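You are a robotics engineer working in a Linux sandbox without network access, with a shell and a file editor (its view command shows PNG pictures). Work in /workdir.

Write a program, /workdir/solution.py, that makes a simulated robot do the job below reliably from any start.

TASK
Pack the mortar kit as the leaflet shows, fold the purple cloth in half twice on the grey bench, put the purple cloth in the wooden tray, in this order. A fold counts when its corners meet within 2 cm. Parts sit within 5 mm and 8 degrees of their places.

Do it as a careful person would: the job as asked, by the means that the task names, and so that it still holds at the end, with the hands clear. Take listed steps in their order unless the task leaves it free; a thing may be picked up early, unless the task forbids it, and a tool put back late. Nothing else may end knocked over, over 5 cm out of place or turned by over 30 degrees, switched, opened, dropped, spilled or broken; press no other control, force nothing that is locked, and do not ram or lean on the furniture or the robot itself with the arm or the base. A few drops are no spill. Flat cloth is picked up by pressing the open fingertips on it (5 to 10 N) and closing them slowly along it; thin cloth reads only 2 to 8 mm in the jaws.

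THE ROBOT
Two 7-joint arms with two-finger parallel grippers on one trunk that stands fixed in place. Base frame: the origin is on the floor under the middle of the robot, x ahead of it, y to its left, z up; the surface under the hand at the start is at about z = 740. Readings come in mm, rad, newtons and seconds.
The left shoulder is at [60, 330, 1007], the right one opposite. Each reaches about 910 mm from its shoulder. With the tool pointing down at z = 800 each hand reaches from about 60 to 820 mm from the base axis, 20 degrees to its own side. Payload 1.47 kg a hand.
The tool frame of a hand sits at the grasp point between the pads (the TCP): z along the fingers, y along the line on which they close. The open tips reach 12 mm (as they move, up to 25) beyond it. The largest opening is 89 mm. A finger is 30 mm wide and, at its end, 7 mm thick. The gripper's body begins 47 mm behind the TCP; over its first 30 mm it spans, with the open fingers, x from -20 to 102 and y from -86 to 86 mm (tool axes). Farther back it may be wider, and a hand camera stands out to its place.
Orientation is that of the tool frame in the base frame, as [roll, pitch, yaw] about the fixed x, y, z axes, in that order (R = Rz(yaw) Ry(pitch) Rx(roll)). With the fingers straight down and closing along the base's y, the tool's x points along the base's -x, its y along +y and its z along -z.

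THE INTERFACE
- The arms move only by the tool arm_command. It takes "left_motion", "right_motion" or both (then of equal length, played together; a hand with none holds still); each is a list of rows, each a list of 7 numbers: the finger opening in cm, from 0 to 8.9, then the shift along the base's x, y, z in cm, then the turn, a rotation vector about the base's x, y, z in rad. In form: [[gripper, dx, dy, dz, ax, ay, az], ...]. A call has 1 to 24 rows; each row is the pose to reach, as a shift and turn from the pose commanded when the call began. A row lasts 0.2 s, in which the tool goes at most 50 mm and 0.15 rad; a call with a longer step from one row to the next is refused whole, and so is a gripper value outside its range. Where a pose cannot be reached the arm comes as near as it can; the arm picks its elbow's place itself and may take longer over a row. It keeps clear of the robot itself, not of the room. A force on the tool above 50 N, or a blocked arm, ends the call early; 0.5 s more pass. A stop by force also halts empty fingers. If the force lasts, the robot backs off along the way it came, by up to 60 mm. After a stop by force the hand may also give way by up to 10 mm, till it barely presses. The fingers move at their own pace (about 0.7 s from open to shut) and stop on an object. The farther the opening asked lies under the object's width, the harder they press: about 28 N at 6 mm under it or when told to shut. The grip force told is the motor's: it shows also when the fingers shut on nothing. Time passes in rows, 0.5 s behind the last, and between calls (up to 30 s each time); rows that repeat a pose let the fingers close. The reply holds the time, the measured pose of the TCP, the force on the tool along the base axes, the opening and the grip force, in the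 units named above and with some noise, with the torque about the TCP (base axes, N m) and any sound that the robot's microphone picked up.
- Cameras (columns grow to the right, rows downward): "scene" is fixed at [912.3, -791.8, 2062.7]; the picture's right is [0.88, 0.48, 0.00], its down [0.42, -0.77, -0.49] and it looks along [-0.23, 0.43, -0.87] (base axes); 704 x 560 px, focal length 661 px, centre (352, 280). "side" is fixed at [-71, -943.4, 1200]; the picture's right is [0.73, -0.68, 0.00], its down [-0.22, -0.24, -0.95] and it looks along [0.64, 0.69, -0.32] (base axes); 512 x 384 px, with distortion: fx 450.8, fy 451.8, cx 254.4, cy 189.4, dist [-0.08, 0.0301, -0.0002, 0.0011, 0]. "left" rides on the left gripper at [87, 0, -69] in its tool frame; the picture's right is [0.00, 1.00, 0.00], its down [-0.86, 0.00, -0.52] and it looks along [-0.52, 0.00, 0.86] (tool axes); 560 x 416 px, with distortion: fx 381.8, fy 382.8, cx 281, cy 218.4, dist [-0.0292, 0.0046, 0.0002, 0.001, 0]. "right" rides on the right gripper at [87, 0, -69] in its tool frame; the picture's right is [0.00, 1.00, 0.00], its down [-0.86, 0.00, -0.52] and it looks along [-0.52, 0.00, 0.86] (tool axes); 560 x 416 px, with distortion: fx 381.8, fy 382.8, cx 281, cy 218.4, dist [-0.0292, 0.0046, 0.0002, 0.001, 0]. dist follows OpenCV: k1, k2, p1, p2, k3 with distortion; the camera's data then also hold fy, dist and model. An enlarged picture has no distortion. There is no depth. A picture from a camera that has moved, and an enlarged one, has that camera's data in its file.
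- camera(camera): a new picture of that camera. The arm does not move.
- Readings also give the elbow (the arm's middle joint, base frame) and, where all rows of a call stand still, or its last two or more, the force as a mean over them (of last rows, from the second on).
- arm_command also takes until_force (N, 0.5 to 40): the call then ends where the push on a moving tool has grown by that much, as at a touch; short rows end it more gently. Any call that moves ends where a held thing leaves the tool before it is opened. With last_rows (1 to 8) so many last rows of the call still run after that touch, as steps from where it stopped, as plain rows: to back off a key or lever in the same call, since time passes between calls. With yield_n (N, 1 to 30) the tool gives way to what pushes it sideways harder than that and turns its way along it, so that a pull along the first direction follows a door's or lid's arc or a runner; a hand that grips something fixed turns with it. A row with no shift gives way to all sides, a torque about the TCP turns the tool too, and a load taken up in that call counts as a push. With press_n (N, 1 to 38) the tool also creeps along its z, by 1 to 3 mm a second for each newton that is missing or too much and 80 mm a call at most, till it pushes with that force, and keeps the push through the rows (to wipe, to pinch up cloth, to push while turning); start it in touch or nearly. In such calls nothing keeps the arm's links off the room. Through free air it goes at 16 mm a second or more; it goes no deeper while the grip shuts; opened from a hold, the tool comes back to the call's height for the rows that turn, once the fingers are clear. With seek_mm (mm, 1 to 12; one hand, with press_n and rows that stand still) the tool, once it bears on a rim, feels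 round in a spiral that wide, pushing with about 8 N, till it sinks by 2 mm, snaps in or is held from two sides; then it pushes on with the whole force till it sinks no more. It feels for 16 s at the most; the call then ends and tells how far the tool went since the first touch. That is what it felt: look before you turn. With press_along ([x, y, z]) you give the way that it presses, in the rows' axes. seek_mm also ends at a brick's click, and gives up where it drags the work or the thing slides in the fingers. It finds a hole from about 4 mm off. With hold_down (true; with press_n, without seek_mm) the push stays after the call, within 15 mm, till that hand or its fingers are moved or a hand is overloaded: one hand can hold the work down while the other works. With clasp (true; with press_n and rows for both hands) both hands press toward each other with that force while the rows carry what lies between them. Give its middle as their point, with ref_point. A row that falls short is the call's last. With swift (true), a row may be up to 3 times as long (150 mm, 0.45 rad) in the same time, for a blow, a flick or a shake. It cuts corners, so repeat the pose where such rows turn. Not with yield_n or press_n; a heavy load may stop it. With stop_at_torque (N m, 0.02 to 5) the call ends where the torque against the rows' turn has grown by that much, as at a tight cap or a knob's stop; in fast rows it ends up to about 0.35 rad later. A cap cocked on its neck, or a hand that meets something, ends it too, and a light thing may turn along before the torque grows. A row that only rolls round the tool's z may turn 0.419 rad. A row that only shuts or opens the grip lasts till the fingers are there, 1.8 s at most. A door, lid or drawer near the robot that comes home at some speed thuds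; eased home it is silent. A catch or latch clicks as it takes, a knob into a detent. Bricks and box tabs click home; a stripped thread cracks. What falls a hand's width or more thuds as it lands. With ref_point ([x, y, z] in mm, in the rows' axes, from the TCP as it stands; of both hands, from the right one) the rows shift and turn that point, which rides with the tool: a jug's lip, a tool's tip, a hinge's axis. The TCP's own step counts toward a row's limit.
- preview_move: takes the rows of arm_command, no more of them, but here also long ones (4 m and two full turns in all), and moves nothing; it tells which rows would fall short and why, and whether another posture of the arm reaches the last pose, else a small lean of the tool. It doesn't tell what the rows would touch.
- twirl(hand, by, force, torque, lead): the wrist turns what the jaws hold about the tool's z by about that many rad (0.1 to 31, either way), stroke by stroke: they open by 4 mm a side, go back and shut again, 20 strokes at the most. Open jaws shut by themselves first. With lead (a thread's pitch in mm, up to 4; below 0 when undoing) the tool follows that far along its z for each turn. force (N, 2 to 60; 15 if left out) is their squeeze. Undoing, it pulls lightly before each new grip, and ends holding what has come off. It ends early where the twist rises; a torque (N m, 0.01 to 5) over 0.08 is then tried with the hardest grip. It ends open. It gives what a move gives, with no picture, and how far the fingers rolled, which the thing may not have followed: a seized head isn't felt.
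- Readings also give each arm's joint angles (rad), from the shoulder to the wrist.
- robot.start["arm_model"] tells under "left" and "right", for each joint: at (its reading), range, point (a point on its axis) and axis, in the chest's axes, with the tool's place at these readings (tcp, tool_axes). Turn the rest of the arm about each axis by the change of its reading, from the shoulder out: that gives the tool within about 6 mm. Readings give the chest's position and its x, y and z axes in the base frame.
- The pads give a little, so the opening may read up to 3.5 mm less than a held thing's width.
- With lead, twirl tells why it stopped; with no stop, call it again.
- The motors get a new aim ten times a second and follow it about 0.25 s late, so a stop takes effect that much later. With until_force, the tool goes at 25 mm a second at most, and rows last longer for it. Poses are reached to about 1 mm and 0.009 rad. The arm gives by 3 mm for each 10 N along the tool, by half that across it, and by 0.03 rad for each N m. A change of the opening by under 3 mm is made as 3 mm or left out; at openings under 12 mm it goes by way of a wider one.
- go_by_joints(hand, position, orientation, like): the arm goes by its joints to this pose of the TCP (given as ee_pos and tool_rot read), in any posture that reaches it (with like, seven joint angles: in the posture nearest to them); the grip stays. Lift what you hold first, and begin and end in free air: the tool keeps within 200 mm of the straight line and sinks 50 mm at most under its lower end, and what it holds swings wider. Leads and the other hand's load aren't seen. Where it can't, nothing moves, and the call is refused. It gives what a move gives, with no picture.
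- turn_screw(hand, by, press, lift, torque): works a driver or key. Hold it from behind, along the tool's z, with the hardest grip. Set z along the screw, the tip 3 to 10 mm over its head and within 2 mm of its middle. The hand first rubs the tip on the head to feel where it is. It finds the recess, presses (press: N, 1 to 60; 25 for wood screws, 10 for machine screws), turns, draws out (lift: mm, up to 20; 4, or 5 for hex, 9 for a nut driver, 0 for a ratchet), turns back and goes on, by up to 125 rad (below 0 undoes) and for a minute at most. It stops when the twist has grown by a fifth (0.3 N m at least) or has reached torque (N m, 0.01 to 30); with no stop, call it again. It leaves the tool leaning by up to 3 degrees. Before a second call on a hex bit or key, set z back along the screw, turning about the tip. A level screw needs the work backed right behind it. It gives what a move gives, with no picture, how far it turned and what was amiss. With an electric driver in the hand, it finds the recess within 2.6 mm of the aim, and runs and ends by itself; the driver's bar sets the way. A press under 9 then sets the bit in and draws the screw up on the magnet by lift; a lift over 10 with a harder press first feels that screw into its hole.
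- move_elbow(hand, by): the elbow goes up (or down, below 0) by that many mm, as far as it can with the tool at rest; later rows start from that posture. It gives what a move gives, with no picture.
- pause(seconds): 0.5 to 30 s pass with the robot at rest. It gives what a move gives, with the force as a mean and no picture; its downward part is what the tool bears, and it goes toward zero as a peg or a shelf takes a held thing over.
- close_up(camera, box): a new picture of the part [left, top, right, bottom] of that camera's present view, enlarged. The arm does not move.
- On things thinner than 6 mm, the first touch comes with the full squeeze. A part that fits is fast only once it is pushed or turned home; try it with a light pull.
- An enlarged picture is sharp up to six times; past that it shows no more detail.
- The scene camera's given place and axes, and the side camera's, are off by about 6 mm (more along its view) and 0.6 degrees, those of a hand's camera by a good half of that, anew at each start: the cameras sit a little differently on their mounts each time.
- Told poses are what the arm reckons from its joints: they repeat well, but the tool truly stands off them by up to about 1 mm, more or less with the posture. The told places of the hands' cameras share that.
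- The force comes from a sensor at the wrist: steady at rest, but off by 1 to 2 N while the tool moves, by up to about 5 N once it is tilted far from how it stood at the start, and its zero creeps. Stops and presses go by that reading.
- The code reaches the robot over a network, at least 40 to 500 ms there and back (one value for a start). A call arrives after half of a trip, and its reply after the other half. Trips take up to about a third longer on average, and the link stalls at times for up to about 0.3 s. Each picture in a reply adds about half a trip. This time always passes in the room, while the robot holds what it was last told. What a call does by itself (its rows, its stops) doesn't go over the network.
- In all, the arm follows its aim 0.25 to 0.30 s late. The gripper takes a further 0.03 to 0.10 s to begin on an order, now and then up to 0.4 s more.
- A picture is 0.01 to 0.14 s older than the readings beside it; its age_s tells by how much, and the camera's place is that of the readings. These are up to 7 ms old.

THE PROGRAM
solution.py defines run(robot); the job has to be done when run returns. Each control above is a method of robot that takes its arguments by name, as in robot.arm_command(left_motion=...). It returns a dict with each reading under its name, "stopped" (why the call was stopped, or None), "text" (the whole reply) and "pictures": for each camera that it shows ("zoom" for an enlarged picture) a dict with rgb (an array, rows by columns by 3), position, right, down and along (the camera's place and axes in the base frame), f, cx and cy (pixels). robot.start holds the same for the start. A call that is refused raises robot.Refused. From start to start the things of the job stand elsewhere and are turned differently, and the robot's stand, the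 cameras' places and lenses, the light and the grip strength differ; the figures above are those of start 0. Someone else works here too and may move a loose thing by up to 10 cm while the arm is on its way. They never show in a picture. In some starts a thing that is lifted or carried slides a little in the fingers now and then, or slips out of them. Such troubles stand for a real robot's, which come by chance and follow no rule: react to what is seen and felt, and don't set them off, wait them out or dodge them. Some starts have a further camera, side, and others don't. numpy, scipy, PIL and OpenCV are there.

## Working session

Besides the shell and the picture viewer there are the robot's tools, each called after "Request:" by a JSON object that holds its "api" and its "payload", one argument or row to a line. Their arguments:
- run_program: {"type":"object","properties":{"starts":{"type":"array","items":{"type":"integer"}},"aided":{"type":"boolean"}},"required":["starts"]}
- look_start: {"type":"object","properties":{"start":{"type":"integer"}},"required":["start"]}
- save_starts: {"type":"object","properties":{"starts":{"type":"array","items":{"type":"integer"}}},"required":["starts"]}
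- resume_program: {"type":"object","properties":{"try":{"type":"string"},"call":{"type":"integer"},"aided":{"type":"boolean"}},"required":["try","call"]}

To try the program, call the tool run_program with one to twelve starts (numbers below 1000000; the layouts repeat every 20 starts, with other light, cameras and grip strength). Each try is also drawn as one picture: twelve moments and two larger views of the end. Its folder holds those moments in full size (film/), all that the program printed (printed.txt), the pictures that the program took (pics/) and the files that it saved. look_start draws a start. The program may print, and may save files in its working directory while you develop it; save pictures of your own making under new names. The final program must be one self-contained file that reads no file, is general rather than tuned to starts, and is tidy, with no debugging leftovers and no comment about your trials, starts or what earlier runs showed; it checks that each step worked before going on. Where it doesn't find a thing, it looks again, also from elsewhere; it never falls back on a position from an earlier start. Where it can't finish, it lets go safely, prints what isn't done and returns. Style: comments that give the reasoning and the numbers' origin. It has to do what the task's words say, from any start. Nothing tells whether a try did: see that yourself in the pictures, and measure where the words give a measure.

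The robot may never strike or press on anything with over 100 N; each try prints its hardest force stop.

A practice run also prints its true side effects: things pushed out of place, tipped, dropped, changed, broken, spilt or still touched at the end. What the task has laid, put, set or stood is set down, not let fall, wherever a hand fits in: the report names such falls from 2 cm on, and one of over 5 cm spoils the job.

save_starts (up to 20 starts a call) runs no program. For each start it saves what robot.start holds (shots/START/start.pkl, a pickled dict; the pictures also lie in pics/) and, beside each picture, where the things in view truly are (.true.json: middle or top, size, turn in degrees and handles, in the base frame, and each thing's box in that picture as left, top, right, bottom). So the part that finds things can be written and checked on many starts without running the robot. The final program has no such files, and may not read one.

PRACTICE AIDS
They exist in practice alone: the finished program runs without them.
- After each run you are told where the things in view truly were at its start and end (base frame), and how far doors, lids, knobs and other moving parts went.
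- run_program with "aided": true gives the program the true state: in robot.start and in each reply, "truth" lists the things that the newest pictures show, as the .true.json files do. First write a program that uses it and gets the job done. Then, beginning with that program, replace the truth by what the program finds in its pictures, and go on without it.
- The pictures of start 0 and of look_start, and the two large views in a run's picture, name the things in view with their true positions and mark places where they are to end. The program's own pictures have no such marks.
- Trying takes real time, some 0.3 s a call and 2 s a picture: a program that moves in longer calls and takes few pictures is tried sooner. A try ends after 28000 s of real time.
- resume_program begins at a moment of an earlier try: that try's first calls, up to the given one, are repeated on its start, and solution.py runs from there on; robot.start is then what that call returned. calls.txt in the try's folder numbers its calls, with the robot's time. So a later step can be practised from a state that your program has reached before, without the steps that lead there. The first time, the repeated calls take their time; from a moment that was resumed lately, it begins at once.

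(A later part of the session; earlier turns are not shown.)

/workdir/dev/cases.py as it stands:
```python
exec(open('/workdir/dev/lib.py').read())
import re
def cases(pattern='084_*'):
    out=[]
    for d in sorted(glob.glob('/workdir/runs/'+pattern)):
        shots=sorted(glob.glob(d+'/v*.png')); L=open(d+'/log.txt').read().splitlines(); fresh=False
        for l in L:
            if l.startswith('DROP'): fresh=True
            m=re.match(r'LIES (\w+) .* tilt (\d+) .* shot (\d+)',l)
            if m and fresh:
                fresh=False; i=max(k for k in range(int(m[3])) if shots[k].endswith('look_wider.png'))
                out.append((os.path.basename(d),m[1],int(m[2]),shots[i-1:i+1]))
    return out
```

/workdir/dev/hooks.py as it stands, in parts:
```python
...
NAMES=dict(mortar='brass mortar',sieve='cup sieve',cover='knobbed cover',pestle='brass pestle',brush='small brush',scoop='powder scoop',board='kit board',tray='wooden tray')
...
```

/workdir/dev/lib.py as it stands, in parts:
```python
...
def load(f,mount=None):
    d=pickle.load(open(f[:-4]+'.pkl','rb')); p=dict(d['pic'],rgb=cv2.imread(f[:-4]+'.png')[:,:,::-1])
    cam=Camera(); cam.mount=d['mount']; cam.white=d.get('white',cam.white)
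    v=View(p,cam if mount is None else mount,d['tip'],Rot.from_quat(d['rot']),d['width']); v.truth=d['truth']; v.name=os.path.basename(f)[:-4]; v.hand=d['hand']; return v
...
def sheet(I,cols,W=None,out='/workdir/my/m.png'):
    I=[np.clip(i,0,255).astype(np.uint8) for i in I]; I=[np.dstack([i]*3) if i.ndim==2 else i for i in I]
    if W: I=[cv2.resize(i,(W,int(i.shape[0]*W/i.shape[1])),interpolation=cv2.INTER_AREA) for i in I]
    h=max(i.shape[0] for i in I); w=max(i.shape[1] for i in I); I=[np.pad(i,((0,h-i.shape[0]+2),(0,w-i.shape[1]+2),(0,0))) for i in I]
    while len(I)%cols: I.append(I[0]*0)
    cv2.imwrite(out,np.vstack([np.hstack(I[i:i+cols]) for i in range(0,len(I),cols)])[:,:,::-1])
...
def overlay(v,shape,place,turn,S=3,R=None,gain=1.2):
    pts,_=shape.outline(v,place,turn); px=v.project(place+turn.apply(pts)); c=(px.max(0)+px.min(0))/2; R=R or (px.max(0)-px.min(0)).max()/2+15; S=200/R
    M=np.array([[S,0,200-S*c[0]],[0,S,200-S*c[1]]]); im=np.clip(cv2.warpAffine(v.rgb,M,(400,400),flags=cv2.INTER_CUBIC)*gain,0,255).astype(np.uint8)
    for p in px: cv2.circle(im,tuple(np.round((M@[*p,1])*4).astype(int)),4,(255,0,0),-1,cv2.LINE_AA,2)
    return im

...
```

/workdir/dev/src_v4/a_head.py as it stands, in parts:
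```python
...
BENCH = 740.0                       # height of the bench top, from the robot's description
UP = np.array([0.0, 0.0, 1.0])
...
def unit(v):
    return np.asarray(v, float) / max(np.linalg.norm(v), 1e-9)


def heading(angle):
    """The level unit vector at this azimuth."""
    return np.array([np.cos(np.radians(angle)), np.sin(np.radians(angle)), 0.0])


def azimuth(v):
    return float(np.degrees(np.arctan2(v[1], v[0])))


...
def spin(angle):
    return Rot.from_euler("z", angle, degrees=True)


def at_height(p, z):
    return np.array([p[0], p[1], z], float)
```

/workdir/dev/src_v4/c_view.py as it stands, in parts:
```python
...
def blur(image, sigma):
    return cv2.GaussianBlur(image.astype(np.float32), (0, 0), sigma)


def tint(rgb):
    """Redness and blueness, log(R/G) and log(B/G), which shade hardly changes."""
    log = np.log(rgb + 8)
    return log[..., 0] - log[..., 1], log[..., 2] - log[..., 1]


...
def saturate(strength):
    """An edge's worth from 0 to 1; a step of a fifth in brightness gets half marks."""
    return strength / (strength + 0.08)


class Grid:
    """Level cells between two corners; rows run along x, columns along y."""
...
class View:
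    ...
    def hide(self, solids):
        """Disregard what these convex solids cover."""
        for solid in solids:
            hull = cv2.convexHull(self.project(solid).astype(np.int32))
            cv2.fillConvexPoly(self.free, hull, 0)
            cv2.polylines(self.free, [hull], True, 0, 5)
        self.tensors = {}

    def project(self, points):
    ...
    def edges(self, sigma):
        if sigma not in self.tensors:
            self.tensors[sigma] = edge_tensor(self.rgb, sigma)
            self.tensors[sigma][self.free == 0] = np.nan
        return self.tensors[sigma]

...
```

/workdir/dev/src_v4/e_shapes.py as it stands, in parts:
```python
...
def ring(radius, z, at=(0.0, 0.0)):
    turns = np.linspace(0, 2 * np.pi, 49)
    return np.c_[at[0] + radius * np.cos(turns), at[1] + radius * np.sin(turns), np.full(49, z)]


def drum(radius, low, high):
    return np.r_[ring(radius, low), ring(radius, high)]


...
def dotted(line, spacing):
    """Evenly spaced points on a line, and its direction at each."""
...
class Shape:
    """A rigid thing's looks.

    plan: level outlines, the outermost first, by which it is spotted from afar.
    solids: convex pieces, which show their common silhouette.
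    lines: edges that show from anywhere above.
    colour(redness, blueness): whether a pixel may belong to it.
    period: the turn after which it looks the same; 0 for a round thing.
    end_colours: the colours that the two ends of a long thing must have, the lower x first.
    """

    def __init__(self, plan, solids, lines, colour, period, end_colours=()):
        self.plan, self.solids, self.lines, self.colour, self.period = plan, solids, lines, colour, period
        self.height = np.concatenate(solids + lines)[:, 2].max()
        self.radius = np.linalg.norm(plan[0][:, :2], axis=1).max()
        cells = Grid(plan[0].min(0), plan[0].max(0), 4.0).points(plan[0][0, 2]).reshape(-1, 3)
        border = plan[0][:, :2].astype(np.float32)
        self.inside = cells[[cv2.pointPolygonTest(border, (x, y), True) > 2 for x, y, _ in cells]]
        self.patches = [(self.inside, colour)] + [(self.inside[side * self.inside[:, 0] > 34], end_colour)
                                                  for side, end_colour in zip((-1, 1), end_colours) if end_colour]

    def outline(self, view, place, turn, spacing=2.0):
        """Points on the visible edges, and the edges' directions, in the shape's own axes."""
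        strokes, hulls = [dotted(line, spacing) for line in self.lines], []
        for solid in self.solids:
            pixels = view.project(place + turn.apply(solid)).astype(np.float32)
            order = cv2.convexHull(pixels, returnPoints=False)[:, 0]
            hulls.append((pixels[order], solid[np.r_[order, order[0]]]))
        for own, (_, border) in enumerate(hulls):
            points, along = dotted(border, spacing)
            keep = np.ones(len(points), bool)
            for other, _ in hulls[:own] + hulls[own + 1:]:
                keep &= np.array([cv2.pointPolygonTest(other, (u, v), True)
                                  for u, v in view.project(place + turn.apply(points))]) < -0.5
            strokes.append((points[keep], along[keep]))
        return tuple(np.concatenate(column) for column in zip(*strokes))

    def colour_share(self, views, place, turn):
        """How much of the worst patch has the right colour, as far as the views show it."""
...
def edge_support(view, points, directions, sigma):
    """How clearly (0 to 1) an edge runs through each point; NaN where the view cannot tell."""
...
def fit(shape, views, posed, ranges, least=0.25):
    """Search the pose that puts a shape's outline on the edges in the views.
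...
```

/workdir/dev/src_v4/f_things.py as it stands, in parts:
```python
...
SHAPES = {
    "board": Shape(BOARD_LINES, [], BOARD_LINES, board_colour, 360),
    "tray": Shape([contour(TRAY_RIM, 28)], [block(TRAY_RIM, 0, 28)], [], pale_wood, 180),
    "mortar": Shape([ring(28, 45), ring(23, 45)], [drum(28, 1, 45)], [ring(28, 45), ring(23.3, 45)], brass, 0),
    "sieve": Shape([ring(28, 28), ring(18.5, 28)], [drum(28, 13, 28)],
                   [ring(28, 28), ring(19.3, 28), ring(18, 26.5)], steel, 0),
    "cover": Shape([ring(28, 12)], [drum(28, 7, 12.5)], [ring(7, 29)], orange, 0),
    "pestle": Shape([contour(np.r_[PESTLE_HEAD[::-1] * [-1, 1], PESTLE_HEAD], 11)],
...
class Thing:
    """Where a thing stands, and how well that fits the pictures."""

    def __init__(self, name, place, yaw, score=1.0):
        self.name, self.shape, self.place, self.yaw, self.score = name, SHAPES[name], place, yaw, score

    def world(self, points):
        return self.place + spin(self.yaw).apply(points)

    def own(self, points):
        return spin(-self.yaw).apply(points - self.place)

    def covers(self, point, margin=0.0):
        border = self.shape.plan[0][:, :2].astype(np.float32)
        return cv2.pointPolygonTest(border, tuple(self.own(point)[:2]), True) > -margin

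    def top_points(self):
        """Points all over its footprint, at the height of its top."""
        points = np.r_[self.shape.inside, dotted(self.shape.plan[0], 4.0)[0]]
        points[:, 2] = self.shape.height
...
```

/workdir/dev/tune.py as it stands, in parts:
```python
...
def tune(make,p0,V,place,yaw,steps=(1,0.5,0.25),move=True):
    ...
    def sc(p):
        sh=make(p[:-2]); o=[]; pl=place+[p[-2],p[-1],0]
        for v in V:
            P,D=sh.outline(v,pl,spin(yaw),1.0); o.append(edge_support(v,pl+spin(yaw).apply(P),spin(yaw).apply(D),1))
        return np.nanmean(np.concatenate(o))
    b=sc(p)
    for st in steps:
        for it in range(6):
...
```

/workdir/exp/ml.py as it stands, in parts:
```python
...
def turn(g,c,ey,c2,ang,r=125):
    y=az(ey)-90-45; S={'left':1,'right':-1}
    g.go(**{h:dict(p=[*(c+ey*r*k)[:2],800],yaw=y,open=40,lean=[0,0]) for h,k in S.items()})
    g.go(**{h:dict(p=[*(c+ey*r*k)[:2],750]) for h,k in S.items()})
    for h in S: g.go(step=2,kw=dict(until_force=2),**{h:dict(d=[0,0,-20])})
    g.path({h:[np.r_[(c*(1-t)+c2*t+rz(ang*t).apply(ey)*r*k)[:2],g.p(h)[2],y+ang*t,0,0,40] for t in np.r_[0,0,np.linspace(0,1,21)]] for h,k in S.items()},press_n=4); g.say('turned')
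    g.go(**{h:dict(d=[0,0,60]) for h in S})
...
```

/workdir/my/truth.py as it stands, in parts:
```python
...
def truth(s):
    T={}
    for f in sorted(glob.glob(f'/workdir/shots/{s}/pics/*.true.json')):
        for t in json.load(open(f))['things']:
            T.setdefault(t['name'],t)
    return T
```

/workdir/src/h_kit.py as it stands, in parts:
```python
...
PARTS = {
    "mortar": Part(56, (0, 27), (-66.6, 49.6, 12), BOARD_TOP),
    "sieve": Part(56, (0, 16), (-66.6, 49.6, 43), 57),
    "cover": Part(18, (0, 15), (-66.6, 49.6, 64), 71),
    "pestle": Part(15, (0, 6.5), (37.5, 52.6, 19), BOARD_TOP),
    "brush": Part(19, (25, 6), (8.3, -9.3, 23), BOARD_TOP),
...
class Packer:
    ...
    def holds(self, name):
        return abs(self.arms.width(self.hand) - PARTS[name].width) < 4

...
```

View /workdir/my/m.png

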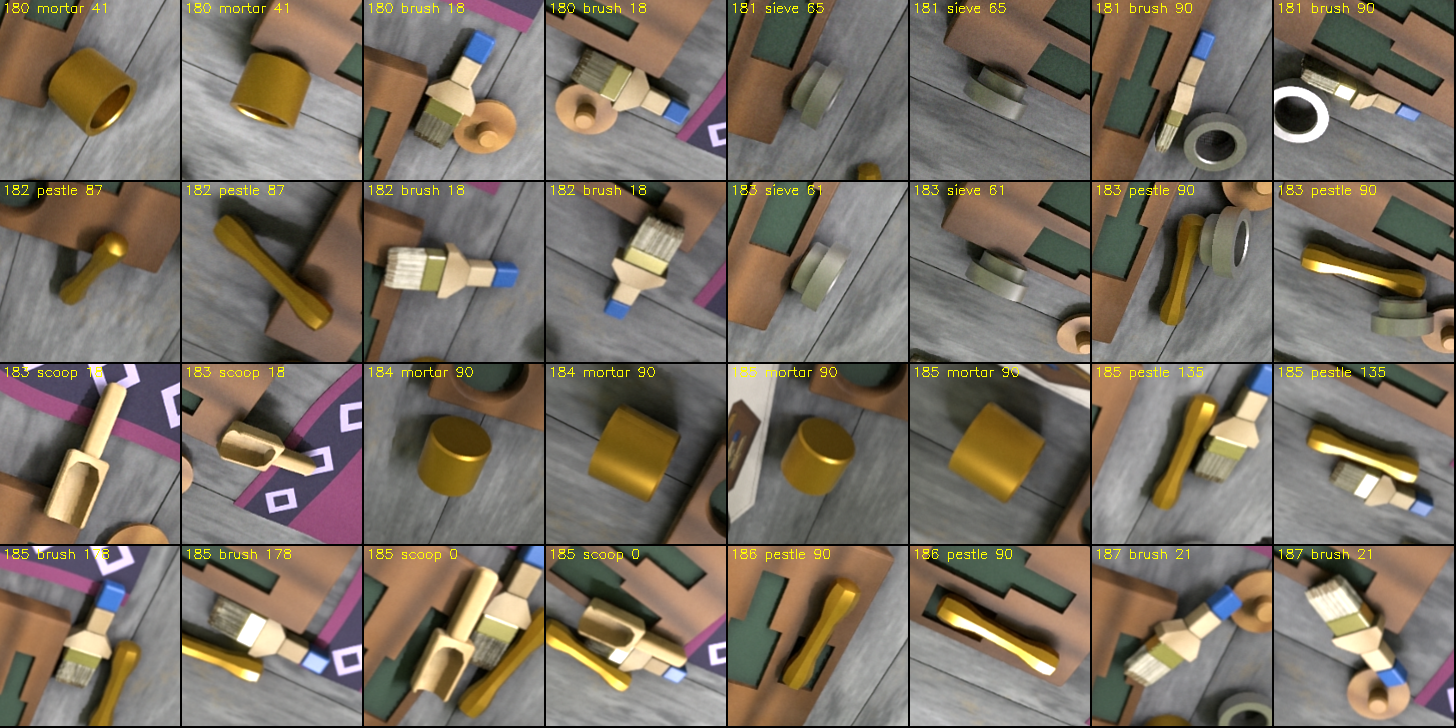

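```bash
cd /workdir && python3 - <<'E'
p='src/e_shapes.py'; s=open(p).read()
s=s.replace('''    end_colours: the colours that the two ends of a long thing must have, the lower x first.
    """

    def __init__(self, plan, solids, lines, colour, period, end_colours=()):
        self.plan, self.solids, self.lines, self.colour, self.period = plan, solids, lines, colour, period
''','''    end_colours: the colours that the two ends of a long thing must have, the lower x first.
    stubs: further solids, which stand out only when it has tipped over.
    """

    def __init__(self, plan, solids, lines, colour, period, end_colours=(), stubs=()):
        self.plan, self.solids, self.lines, self.colour, self.period = plan, solids, lines, colour, period
        self.whole = [*solids, *stubs]
''')
s=s.replace('''        strokes, hulls = [dotted(line, spacing) for line in self.lines], []
        for solid in self.solids:
''','''        top, hulls = turn.apply(UP), []
        strokes = [dotted(line, spacing) for line in self.lines if top @ unit(view.place - place) > 0.25]
        for solid in self.solids if top[2] > 0.9 else self.whole:
''')
open(p,'w').write(s)
p='src/f_things.py'; s=open(p).read()
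s=s.replace('''ring(18, 26.5)], steel, 0),''','''ring(18, 26.5)], steel, 0, stubs=[drum(21.3, 0, 13)]),''')
s=s.replace('''[ring(7, 29)], orange, 0),''','''[ring(7, 29)], orange, 0,
                   stubs=[drum(17, 0, 7), drum(9, 12, 29)]),''')
s=s.replace('''    """Where a thing stands, and how well that fits the pictures."""

    def __init__(self, name, place, yaw, score=1.0):
        self.name, self.shape, self.place, self.yaw, self.score = name, SHAPES[name], place, yaw, score

    def world(self, points):
        return self.place + spin(self.yaw).apply(points)

    def own(self, points):
        return spin(-self.yaw).apply(points - self.place)
''','''    """Where a thing stands, and how well that fits the pictures.  Only a fallen one needs its whole turn."""

    def __init__(self, name, place, yaw, score=1.0, turn=None):
        self.name, self.shape, self.place, self.yaw, self.score = name, SHAPES[name], place, yaw, score
        self.turn = spin(yaw) if turn is None else turn
        self.tilt = np.degrees(np.arccos(np.clip(self.turn.apply(UP)[2], -1, 1)))
        self.middle = self.world(UP * self.shape.height / 2)

    def world(self, points):
        return self.place + self.turn.apply(points)

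    def own(self, points):
        return self.turn.inv().apply(points - self.place)
''')
open(p,'w').write(s)
E
cat > dev/tum.py <<'E'
def attitudes(shape):
    """Ways for a part to lie, so close together that its outline differs by about 8 mm."""
    if shape.period:
        angles = [(roll, pitch, yaw) for roll in (0, 60, -60) for pitch in (0, 18, -18) for yaw in range(0, 360, 10)]
    else:
        angles = [(0, tilt, yaw) for tilt in range(0, 181, 20)
                  for yaw in np.arange(0, 360, 18 / max(np.sin(np.radians(tilt)), 0.05))]
    return Rot.from_euler("xyz", angles, degrees=True)


def lumps(shape, views, around, reach, count=5):
    """Points in space where all views show the shape's colour with edges running more ways than one."""
    grid = Grid(around[:2] - reach, around[:2] + reach, 5.0)
    points = np.array([grid.points(BENCH + height) for height in range(10, 75, 8)])
    worth = np.ones(points.shape[:-1])
    for view in views:
        scale = view.focal[0] / np.linalg.norm(around - view.place)
        tensor = np.nan_to_num(view.edges(1))
        size = np.sqrt(tensor[..., 0] + tensor[..., 2]) + 1e-6
        colour = shape.colour(*tint(blur(view.rgb, 1))) * view.free
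        yy, xy, xx = np.moveaxis(blur(tensor * (colour * saturate(size) / size ** 2)[..., None], 14 * scale), -1, 0)
        marks = (xx + yy - np.hypot(xx - yy, 2 * xy)) * blur(colour, 6 * scale)
        worth *= [cv2.remap(marks, level, None, cv2.INTER_LINEAR) for level in view.project(points).astype(np.float32)]
    peaks = (worth == ndimage.maximum_filter(worth, (17, 7, 7))) & (worth > 0)
    return points[peaks][np.argsort(-worth[peaks])[:count]]
E
cat > my/t1.py <<'E'
exec(open('/workdir/dev/cases.py').read()); exec(open('/workdir/dev/tum.py').read())
for run,n,t,fs in cases():
    V=[load(f) for f in fs]; T=V[0].truth.get(NAMES[n]) or V[1].truth[NAMES[n]]; c=np.array(T['centre'],float)
    around=at_height((V[0].tip-60*heading(-70)+V[1].tip-60*heading(30))/2,BENCH)
    L=lumps(SHAPES[n],V,around,200,10); d=np.linalg.norm(L-c,axis=1); ok=np.where(d<(45 if SHAPES[n].period else 25))[0]
    i=ok[0] if len(ok) else d.argmin()
    print(run[-3:],n,t,'off',round(np.linalg.norm((c-around)[:2])),'rank',i if len(ok) else None,(L[i]-c).round())
E
python3 my/t1.py | paste - - | column -t -s$'\t'
```

```text
bash: column: command not found
```

```bash
cd /workdir && python3 my/t1.py | paste - - 
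```

```text
180 mortar 41 off 56 rank 0 [0. 9. 8.]	180 pestle 0 off 54 rank 1 [ -1. -43.   3.]
180 brush 18 off 43 rank 0 [ 3. 25.  5.]	181 mortar 0 off 31 rank 0 [11. -0. 16.]
181 sieve 65 off 41 rank 1 [ -6. -20.   1.]	181 pestle 0 off 58 rank 1 [  2. -34. -13.]
181 brush 90 off 19 rank 3 [ 0.  3. 14.]	181 scoop 0 off 70 rank 0 [ 5.  5. -2.]
182 mortar 0 off 83 rank None [12.  0. 28.]	182 pestle 87 off 57 rank None [ -5. -42.  21.]
182 brush 18 off 9 rank 0 [17.  5. -6.]	182 scoop 0 off 114 rank 0 [11.  4.  2.]
183 mortar 0 off 60 rank 1 [-15.   1.   0.]	183 sieve 61 off 70 rank 0 [ -4. -21.   2.]
183 pestle 90 off 60 rank 1 [ 10. -40.  -1.]	183 brush 0 off 42 rank 0 [0. 2. 7.]
183 scoop 18 off 73 rank 2 [5. 3. 2.]	184 mortar 90 off 88 rank 1 [  9. -13.  14.]
184 pestle 0 off 54 rank 2 [  7. -39.  -5.]	184 brush 180 off 108 rank 0 [-5. 30.  3.]
184 scoop 0 off 70 rank 1 [ 6. -0.  6.]	185 mortar 90 off 104 rank None [ -1.  22. -18.]
185 pestle 135 off 76 rank 0 [ -0. -38.  -1.]	185 brush 178 off 31 rank 0 [-5. 37.  3.]
185 scoop 0 off 72 rank 0 [ 2. -2. 14.]	186 mortar 0 off 52 rank None [10. -7. 28.]
186 sieve 0 off 52 rank None [ 17. -10.  32.]	186 cover 0 off 64 rank 0 [ 1. 13. -4.]
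186 pestle 90 off 39 rank 2 [ -8. -35. -11.]	186 brush 0 off 37 rank 1 [ 0. -2. -1.]
186 scoop 0 off 60 rank 1 [3. 5. 2.]	187 mortar 0 off 75 rank 0 [-1.  8. 20.]
187 pestle 0 off 60 rank 0 [-2. 43.  3.]	187 brush 21 off 24 rank 1 [19. 36.  3.]
187 scoop 0 off 62 rank 0 [3. 1. 6.]	
```

```bash
cd /workdir && cat > dev/tum.py <<'E'
def attitudes(shape):
    """Ways for a part to lie, so close together that its outline differs by under 10 mm."""
    if shape.period:
        angles = [(roll, pitch, yaw) for roll in (0, 60, -60) for pitch in (0, 18, -18) for yaw in range(0, 360, 10)]
    else:
        angles = [(0, tilt, yaw) for tilt in range(0, 181, 20)
                  for yaw in np.arange(0, 360, 18 / max(np.sin(np.radians(tilt)), 0.05))]
    return Rot.from_euler("xyz", angles, degrees=True)


def lumps(shape, views, around, reach, count=3):
    """Points in space where all views show the shape's colour with edges running more ways than one."""
    grid = Grid(around[:2] - reach, around[:2] + reach, 5.0)
    points, worth = np.array([grid.points(BENCH + height) for height in range(10, 65, 6)]), 1.0
    for view in views:
        sigma = 0.6 * shape.radius * view.focal[0] / np.linalg.norm(around - view.place)
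        tensor = np.nan_to_num(view.edges(1))
        size = np.sqrt(tensor[..., 0] + tensor[..., 2]) + 1e-6
        weight = shape.colour(*tint(blur(view.rgb, 1))) * saturate(size) / size ** 2
        yy, xy, xx = np.moveaxis(blur(tensor * weight[..., None], sigma), -1, 0)
        marks = xx + yy - np.hypot(xx - yy, 2 * xy)
        worth *= np.array([cv2.remap(marks, level, None, cv2.INTER_LINEAR)
                           for level in view.project(points).astype(np.float32)])
    peaks = (worth == ndimage.maximum_filter(worth, (19, 9, 9))) & (worth > 0)
    return points[peaks][np.argsort(-worth[peaks])[:count]]
E
python3 - <<'E'
s=open('/workdir/my/t1.py').read()
s=s.replace("    L=lumps","""    for v in V:
        for o in NAMES:
            t_=v.truth.get(NAMES[o])
            if t_ and o!=n and o in PARTS and t_['tilt']<5: v.hide([Thing(o,at_height(t_['centre'],t_['foot_top_z'][0]),t_['yaw']).world(x) for x in SHAPES[o].solids])
    L=lumps""").replace("45 if SHAPES[n].period else 25","35")
open('/workdir/my/t1.py','w').write(s)
E
python3 my/t1.py | sed 's/ off [0-9]*//' | paste - - -
```

```text
180 mortar 41 rank 0 [0. 9. 0.]	180 pestle 0 rank None [-11.  27. -29.]	180 brush 18 rank 0 [ 8. 10.  3.]
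181 mortar 0 rank 0 [-9. 10.  2.]	181 sieve 65 rank 2 [ -6. -20.  -3.]	181 pestle 0 rank None [-13.  21. -29.]
181 brush 90 rank 1 [  0.  28. -10.]	181 scoop 0 rank 0 [  5.  20. -26.]	182 mortar 0 rank 0 [ 7.  5. 18.]
182 pestle 87 rank 0 [  0. -27.   5.]	182 brush 18 rank 0 [22.  5.  4.]	182 scoop 0 rank None [ 46. -11.   2.]
183 mortar 0 rank 0 [ 5.  6. 14.]	183 sieve 61 rank 0 [ -4. -16.  -2.]	183 pestle 90 rank None [ 10. -35.  -1.]
183 brush 0 rank 0 [-5.  7. -1.]	183 scoop 18 rank None [ 10.  43. -14.]	184 mortar 90 rank 0 [ -1.  22. -12.]
184 pestle 0 rank None [  7. -34.  -5.]	184 brush 180 rank 0 [-0. 15.  3.]	184 scoop 0 rank None [ 51.  90. -14.]
185 mortar 90 rank 0 [ -1.  22. -12.]	185 pestle 135 rank None [ -0. -38.  -1.]	185 brush 178 rank 0 [-5. 12.  3.]
185 scoop 0 rank 0 [-13.  -2. -14.]	186 mortar 0 rank 0 [ 5. -7. 24.]	186 sieve 0 rank 0 [ 7.  0. 22.]
186 cover 0 rank 0 [ 1.  8. -4.]	186 pestle 90 rank None [-13.  35. -27.]	186 brush 0 rank 0 [ 0.  8. -1.]
186 scoop 0 rank 0 [13. 10.  2.]	187 mortar 0 rank 0 [ 4.  8. 18.]	187 pestle 0 rank None [ -7.  43. -29.]
187 brush 21 rank 0 [14. 16.  3.]	187 scoop 0 rank 1 [  8.   6. -26.]	
```

```bash
cd /workdir && cat > dev/tum.py <<'E'
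def attitudes(shape):
    """Ways for a part to lie, so close together that its outline differs by under 10 mm."""
    if shape.period:
        angles = [(roll, pitch, yaw) for roll in (0, 70, -70) for pitch in (0, 18, -18) for yaw in range(0, 360, 10)]
    else:
        angles = [(0, tilt, yaw) for tilt in range(0, 181, 20)
                  for yaw in np.arange(0, 360, 18 / max(np.sin(np.radians(tilt)), 0.05))]
    return Rot.from_euler("xyz", angles, degrees=True)


def fallen_candidates(name, views, around, reach, count=6):
    """Fitted poses of a part that may lie any way up, on the bench or on other things."""
    shape = SHAPES[name]
    half, grid = UP * shape.height / 2, Grid(around[:2] - reach, around[:2] + reach, 5.0)
    middles = np.concatenate([grid.points(BENCH + height).reshape(-1, 3) for height in range(10, 80, 7)])
    for view in views:
        # Trying every attitude is slow, so first keep only the places that have the part's colour.
        share = blur(shape.colour(*tint(view.rgb)), 4)
        middles = middles[ndimage.map_coordinates(share, view.project(middles).T[::-1], order=0) > 0.5]
    if not len(middles):
        return []
    found = []
    for turn in attitudes(shape):
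        marks = []
        for view in views:
            points, along = shape.outline(view, around - turn.apply(half), turn, 7.0)
            sigma = round(2.5 * view.focal[0] / np.linalg.norm(around - view.place))
            marks.append(np.concatenate([edge_support(view, part[:, None] + turn.apply(points - half), turn.apply(along), sigma) for part in np.array_split(middles, len(middles) // 30000 + 1)]))
        scores = np.nan_to_num(np.concatenate(marks, axis=1), nan=0.1).mean(1)
        found.append((scores.max(), middles[scores.argmax()], turn))
    found.sort(key=lambda entry: -entry[0])
    return [tumbled(name, views, middle, turn) for _, middle, turn in found[:count]]


def tumbled(name, views, middle, turn):
    shape = SHAPES[name]
    arms = np.array([min(shape.radius, 15.0) if shape.period else shape.radius, shape.radius, shape.radius])

    def posed(q):
        turned = turn * Rot.from_rotvec(q[3:] / arms)
        return middle + q[:3] - turned.apply(UP * shape.height / 2), turned

    q, score = fit(shape, views, posed, [3, 3, 3, 3, 3, 3 if shape.period else 0])
    place, turned = posed(q)
    share = shape.colour_share(views, place, turned)
    return Thing(name, place, azimuth(turned.apply([1, 0, 0])), score * min(1.0, share / 0.6), turned)
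E
cat > my/t1.py <<'E'
exec(open('/workdir/dev/cases.py').read()); exec(open('/workdir/dev/tum.py').read())
import time,multiprocessing as mp
cv2.setNumThreads(1)
def one(k):
    run,n,t,fs=C[k]
    V=[load(f) for f in fs]; T=V[0].truth.get(NAMES[n]) or V[1].truth[NAMES[n]]; c=np.array(T['centre'],float)
    around=at_height((V[0].tip-60*heading(-70)+V[1].tip-60*heading(30))/2,BENCH+25)
    t0=time.time(); F=fallen_candidates(n,V,around,125); b=max(F,key=lambda x:x.score); d=np.linalg.norm(b.middle-c)
    false=max([x.score for x in F if np.linalg.norm(x.middle-c)>12],default=0)
    return f"{run[-3:]} {n} {t}: d {d:.0f} tilt {b.tilt:.0f} sc {b.score:.2f} rk {F.index(b)} false {false:.2f} {time.time()-t0:.0f}s",[overlay(v,b.shape,b.place,b.turn,R=95) for v in V] if (t or d>5) else []
C=cases(sys.argv[1] if len(sys.argv)>1 else '084_*')
with mp.Pool(os.cpu_count()) as P: R=P.map(one,range(len(C)),1)
for r in R: print(r[0])
sheet([i for r in R for i in r[1]],8,W=180)
E
nproc; export OMP_NUM_THREADS=1 OPENBLAS_NUM_THREADS=1; time python3 my/t1.py | paste - -
```

```text
2
180 mortar 41: d 2 tilt 139 sc 0.65 rk 0 false 0.00 10s	180 pestle 0: d 1 tilt 70 sc 0.70 rk 1 false 0.00 18s
180 brush 18: d 2 tilt 15 sc 0.55 rk 0 false 0.24 32s	181 mortar 0: d 1 tilt 0 sc 0.70 rk 0 false 0.00 16s
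181 sieve 65: d 118 tilt 110 sc 0.27 rk 4 false 0.27 89s	181 pestle 0: d 2 tilt 10 sc 0.67 rk 1 false 0.00 23s
181 brush 90: d 11 tilt 64 sc 0.53 rk 2 false 0.00 26s	181 scoop 0: d 2 tilt 6 sc 0.63 rk 0 false 0.44 28s
182 mortar 0: d 1 tilt 1 sc 0.65 rk 0 false 0.00 17s	182 pestle 87: d 1 tilt 60 sc 0.64 rk 5 false 0.00 20s
182 brush 18: d 1 tilt 18 sc 0.55 rk 5 false 0.00 34s	182 scoop 0: d 3 tilt 14 sc 0.52 rk 2 false 0.00 26s
183 mortar 0: d 1 tilt 1 sc 0.69 rk 0 false 0.00 15s	183 sieve 61: d 154 tilt 59 sc 0.22 rk 1 false 0.22 66s
183 pestle 90: d 1 tilt 57 sc 0.67 rk 4 false 0.00 19s	183 brush 0: d 1 tilt 2 sc 0.66 rk 1 false 0.00 34s
183 scoop 18: d 2 tilt 18 sc 0.65 rk 1 false 0.00 26s	184 mortar 90: d 1 tilt 92 sc 0.66 rk 1 false 0.00 7s
184 pestle 0: d 0 tilt 81 sc 0.67 rk 4 false 0.00 15s	184 brush 180: d 0 tilt 1 sc 0.52 rk 0 false 0.45 31s
184 scoop 0: d 1 tilt 6 sc 0.62 rk 0 false 0.00 33s	185 mortar 90: d 4 tilt 81 sc 0.64 rk 4 false 0.00 11s
185 pestle 135: d 1 tilt 84 sc 0.69 rk 1 false 0.00 15s	185 brush 178: d 2 tilt 1 sc 0.54 rk 5 false 0.00 20s
185 scoop 0: d 1 tilt 7 sc 0.60 rk 5 false 0.37 23s	186 mortar 0: d 1 tilt 1 sc 0.66 rk 0 false 0.00 15s
186 sieve 0: d 1 tilt 0 sc 0.66 rk 0 false 0.00 76s	186 cover 0: d 8 tilt 174 sc 0.64 rk 1 false 0.00 11s
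186 pestle 90: d 1 tilt 14 sc 0.66 rk 0 false 0.00 17s	186 brush 0: d 1 tilt 1 sc 0.64 rk 4 false 0.35 32s
186 scoop 0: d 2 tilt 15 sc 0.52 rk 5 false 0.50 23s	187 mortar 0: d 1 tilt 1 sc 0.66 rk 0 false 0.00 13s
187 pestle 0: d 1 tilt 2 sc 0.67 rk 1 false 0.00 14s	187 brush 21: d 1 tilt 20 sc 0.55 rk 1 false 0.32 37s
187 scoop 0: d 2 tilt 8 sc 0.59 rk 0 false 0.47 32s	
real	7m46.744s
user	14m26.920s
sys	0m39.523s
```

```bash
cd /workdir && cat > my/t2.py <<'E'
exec(open('/workdir/dev/cases.py').read()); exec(open('/workdir/dev/tum.py').read())
I=[]
for run,n,t,fs in cases():
    if n!='sieve' or not t: continue
    V=[load(f) for f in fs]; T=V[0].truth[NAMES[n]]; c=np.array(T['centre'],float)
    F=fallen_candidates(n,V,c,10)
    print([(round(x.score,2),round(x.tilt),round(x.shape.colour_share(V,x.place,x.turn),2)) for x in F])
    b=tumbled(n,V,c,Rot.from_euler('xyz',(0,62,180),degrees=True)); print(b.score,b.tilt,b.middle-c,b.shape.colour_share(V,b.place,b.turn))
    for v in V:
        u,w=v.project(c).astype(int); P=v.rgb[w-12:w+12,u-12:u+12]; r,bl=tint(P); print(np.percentile(r,[10,50,90]),np.percentile(bl,[10,50,90]),P.mean())
        I.append(overlay(v,b.shape,b.place,b.turn,R=60))
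sheet(I,4,W=300)
E
python3 my/t2.py
```

```text
[(0.29, 112, 0.59), (0.24, 111, 0.51), (0.1, 121, 0.23), (0.2, 117, 0.38), (0.2, 117, 0.41), (0.36, 72, 1.0)]
0.3828495462904298 66.03113105025587 [-0.84  1.31 -0.56] 1.0
[-0.02  0.    0.02] [-0.23 -0.14 -0.09] 89.73985
[-0.04 -0.01  0.03] [-0.3  -0.22 -0.12] 63.24444
[(0.27, 101, 0.82), (0.03, 113, 0.07), (0.14, 118, 0.29), (0.28, 139, 0.68), (0.3, 119, 0.53), (0.31, 63, 1.0)]
0.3692506090721896 61.42603923361065 [-1.31  0.56 -0.75] 1.0
[-0.02 -0.    0.01] [-0.25 -0.16 -0.11] 111.6184
[-0.04 -0.02  0.02] [-0.29 -0.23 -0.17] 74.69139
```

View /workdir/my/m.png

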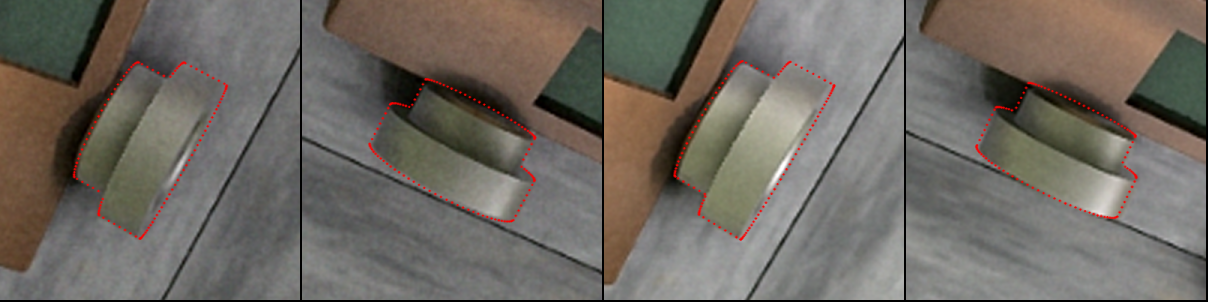

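```bash
cd /workdir && python3 - <<'E'
p='src/e_shapes.py'; s=open(p).read()
s=s.replace("for other, _ in hulls[:own] + hulls[own + 1:]:","for other, _ in hulls[:own] + hulls[own + 1:len(self.solids)]:")
open(p,'w').write(s)
p='src/f_things.py'; s=open(p).read()
s=s.replace("drum(21.3, 0, 13)","drum(20.5, 0, 13)")
open(p,'w').write(s)
p='dev/tum.py'; s=open(p).read()
s=s.replace("""        share = blur(shape.colour(*tint(view.rgb)), 4)
""","""        scale = view.focal[0] / np.linalg.norm(around - view.place)
        share = blur(shape.colour(*tint(view.rgb)), 0.4 * shape.plan[0][:, 1].max() * scale)
""").replace("order=0) > 0.5]","order=0) > 0.65]")
open(p,'w').write(s)
p='my/t1.py'; s=open(p).read()
s=s.replace("with mp.Pool","if len(sys.argv)>2: C=[c for c in C if re.match(sys.argv[2],f'{c[1]} {c[2]}')]\nwith mp.Pool")
open(p,'w').write(s)
E
export OMP_NUM_THREADS=1 OPENBLAS_NUM_THREADS=1; python3 my/t1.py '084_*' 'sieve|cover|mortar [1-9]|brush [1-9]|scoop [1-9]|pestle 87' | paste - -
```

```text
180 mortar 41: d 2 tilt 139 sc 0.65 rk 0 false 0.00 7s	180 brush 18: d 2 tilt 15 sc 0.55 rk 0 false 0.23 27s
181 sieve 65: d 150 tilt 120 sc 0.27 rk 3 false 0.27 90s	181 brush 90: d 11 tilt 64 sc 0.53 rk 2 false 0.00 17s
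182 pestle 87: d 1 tilt 60 sc 0.64 rk 5 false 0.00 20s	182 brush 18: d 1 tilt 18 sc 0.55 rk 5 false 0.00 32s
183 sieve 61: d 162 tilt 41 sc 0.16 rk 3 false 0.16 82s	183 scoop 18: d 2 tilt 18 sc 0.65 rk 1 false 0.00 23s
184 mortar 90: d 1 tilt 92 sc 0.66 rk 1 false 0.00 10s	184 brush 180: d 0 tilt 1 sc 0.52 rk 0 false 0.45 30s
185 mortar 90: d 4 tilt 81 sc 0.64 rk 4 false 0.00 12s	185 brush 178: d 2 tilt 1 sc 0.54 rk 0 false 0.00 31s
186 sieve 0: d 1 tilt 0 sc 0.66 rk 0 false 0.00 98s	186 cover 0: d 8 tilt 176 sc 0.65 rk 0 false 0.00 11s
187 brush 21: d 1 tilt 20 sc 0.55 rk 1 false 0.00 46s	
```

```bash
cd /workdir && cat > my/t2.py <<'E'
exec(open('/workdir/dev/cases.py').read()); exec(open('/workdir/dev/tum.py').read().replace("    return [tumbled(name","    print([(round(a,2),b.round().tolist()) for a,b,_ in found[:3]])\n    return [tumbled(name"))
I=[]
for run,n,t,fs in cases():
    if n!='sieve' or not t: continue
    V=[load(f) for f in fs]; T=V[0].truth[NAMES[n]]; c=np.array(T['centre'],float); print(c)
    F=fallen_candidates(n,V,c,10)
    print([(round(x.score,2),round(x.tilt),round(x.shape.colour_share(V,x.place,x.turn),2)) for x in F])
    b=tumbled(n,V,c,Rot.from_euler('xyz',(0,62,180),degrees=True)); print(b.score,b.tilt,b.middle-c)
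    if not I:
        around=at_height((V[0].tip-60*heading(-70)+V[1].tip-60*heading(30))/2,BENCH+25)
        b=fallen_candidates(n,V,around,125,1)[0]
        I=[overlay(v,b.shape,b.place,b.turn,R=80) for v in V]
sheet(I,4,W=300)
E
python3 my/t2.py
```

```text
[481. 323. 765.]
[(np.float64(0.36), [481.0, 328.0, 757.0]), (np.float64(0.35), [471.0, 328.0, 750.0]), (np.float64(0.34), [486.0, 328.0, 778.0])]
[(0.12, 110, 0.27), (0.26, 99, 0.74), (0.2, 119, 0.42), (0.37, 75, 1.0), (0.3, 124, 0.59), (0.36, 75, 1.0)]
0.37431726917551306 65.26381522080294 [-0.56  0.94  0.09]
[(np.float64(0.42), [395.0, 443.0, 750.0]), (np.float64(0.4), [395.0, 438.0, 750.0]), (np.float64(0.4), [395.0, 448.0, 750.0])]
[480. 319. 764.]
[(np.float64(0.34), [470.0, 324.0, 750.0]), (np.float64(0.34), [490.0, 314.0, 771.0]), (np.float64(0.33), [490.0, 314.0, 778.0])]
[(0.25, 96, 0.81), (0.02, 115, 0.03), (0.25, 123, 0.51), (0.27, 80, 0.99), (0.27, 122, 0.51), (0.25, 135, 0.65)]
0.36762536559121783 55.09874400650851 [-2.44 -0.09  3.19]
```

View /workdir/my/m.png

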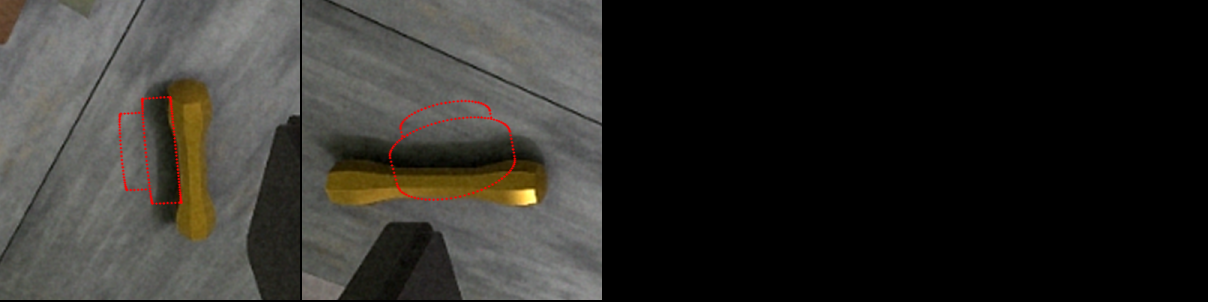

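```bash
cd /workdir && python3 - <<'E'
p='dev/tum.py'; s=open(p).read()
a=s.index("def fallen_candidates"); b=s.index("def tumbled")
s=s[:a]+'''def fallen_candidates(name, views, around, reach, board):
    """Fitted poses of a part that may lie any way up, on the bench or on the board and what it holds."""
    shape, found = SHAPES[name], []
    half, grid = UP * shape.height / 2, Grid(around[:2] - reach, around[:2] + reach, 4.0)
    middles = np.concatenate([grid.points(BENCH + height).reshape(-1, 3) for height in range(7, 85, 5)])
    scales = [view.focal[0] / np.linalg.norm(around - view.place) for view in views]
    for view, scale in zip(views, scales):
        # Trying every attitude is slow, so only places that show the part's colour are kept.
        share = blur(shape.colour(*tint(view.rgb)), 0.4 * shape.plan[0][:, 1].max() * scale)
        middles = middles[ndimage.map_coordinates(share, view.project(middles).T[::-1], order=0, cval=1) > 0.65]
    on_board = np.all(np.abs(board.own(middles)[:, :2]) < board.shape.plan[0][:, :2].max(0) + 15, axis=1)
    for turn in attitudes(shape):
        clear = middles[:, 2] + turn.apply(np.concatenate(shape.whole) - half)[:, 2].min() - BENCH
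        resting = middles[(clear > -2.5) & (clear < np.where(on_board, 55, 2.5))]
        marks = []
        for view, scale in zip(views, scales) if len(resting) else ():
            points, along = shape.outline(view, around - turn.apply(half), turn, 7.0)
            marks.append(edge_support(view, resting[:, None] + turn.apply(points - half), turn.apply(along),
                                      max(round(SIG * scale), 1)))
        if marks:
            scores = np.nan_to_num(np.concatenate(marks, axis=1), nan=0.1).mean(1)
            found.append((scores.max(), resting[scores.argmax()], turn))
    return [tumbled(name, views, middle, turn) for _, middle, turn in sorted(found, key=lambda entry: -entry[0])[:8]]
SIG=float(os.environ.get('SIG',1.6))


'''+s[b:]
open(p,'w').write(s)
p='my/t1.py'; s=open(p).read()
s=s.replace("F=fallen_candidates(n,V,around,125)","B=V[0].truth.get('kit board') or V[1].truth['kit board']; F=fallen_candidates(n,V,around,125,Thing('board',at_height(B['centre'],740),B['yaw']))")
open(p,'w').write(s)
E
export OMP_NUM_THREADS=1 OPENBLAS_NUM_THREADS=1; python3 my/t1.py '084_*' 'sieve|cover|mortar [1-9]|brush [1-9]|scoop [1-9]|pestle 87' | paste - -
```

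```text
180 mortar 41: d 2 tilt 139 sc 0.65 rk 0 false 0.00 15s	180 brush 18: d 2 tilt 15 sc 0.55 rk 5 false 0.13 36s
181 sieve 65: d 6 tilt 75 sc 0.37 rk 7 false 0.29 43s	181 brush 90: d 4 tilt 75 sc 0.50 rk 2 false 0.32 25s
182 pestle 87: d 1 tilt 84 sc 0.64 rk 2 false 0.00 26s	182 brush 18: d 1 tilt 18 sc 0.56 rk 0 false 0.00 40s
183 sieve 61: d 156 tilt 141 sc 0.32 rk 6 false 0.32 39s	183 scoop 18: d 2 tilt 18 sc 0.65 rk 1 false 0.00 32s
184 mortar 90: d 1 tilt 87 sc 0.67 rk 2 false 0.45 12s	184 brush 180: d 0 tilt 1 sc 0.52 rk 0 false 0.34 36s
185 mortar 90: d 1 tilt 93 sc 0.64 rk 3 false 0.00 12s	185 brush 178: d 2 tilt 1 sc 0.54 rk 0 false 0.39 34s
186 sieve 0: d 1 tilt 0 sc 0.66 rk 0 false 0.38 67s	186 cover 0: d 1 tilt 3 sc 0.58 rk 4 false 0.00 15s
187 brush 21: d 0 tilt 20 sc 0.55 rk 0 false 0.22 44s	
```

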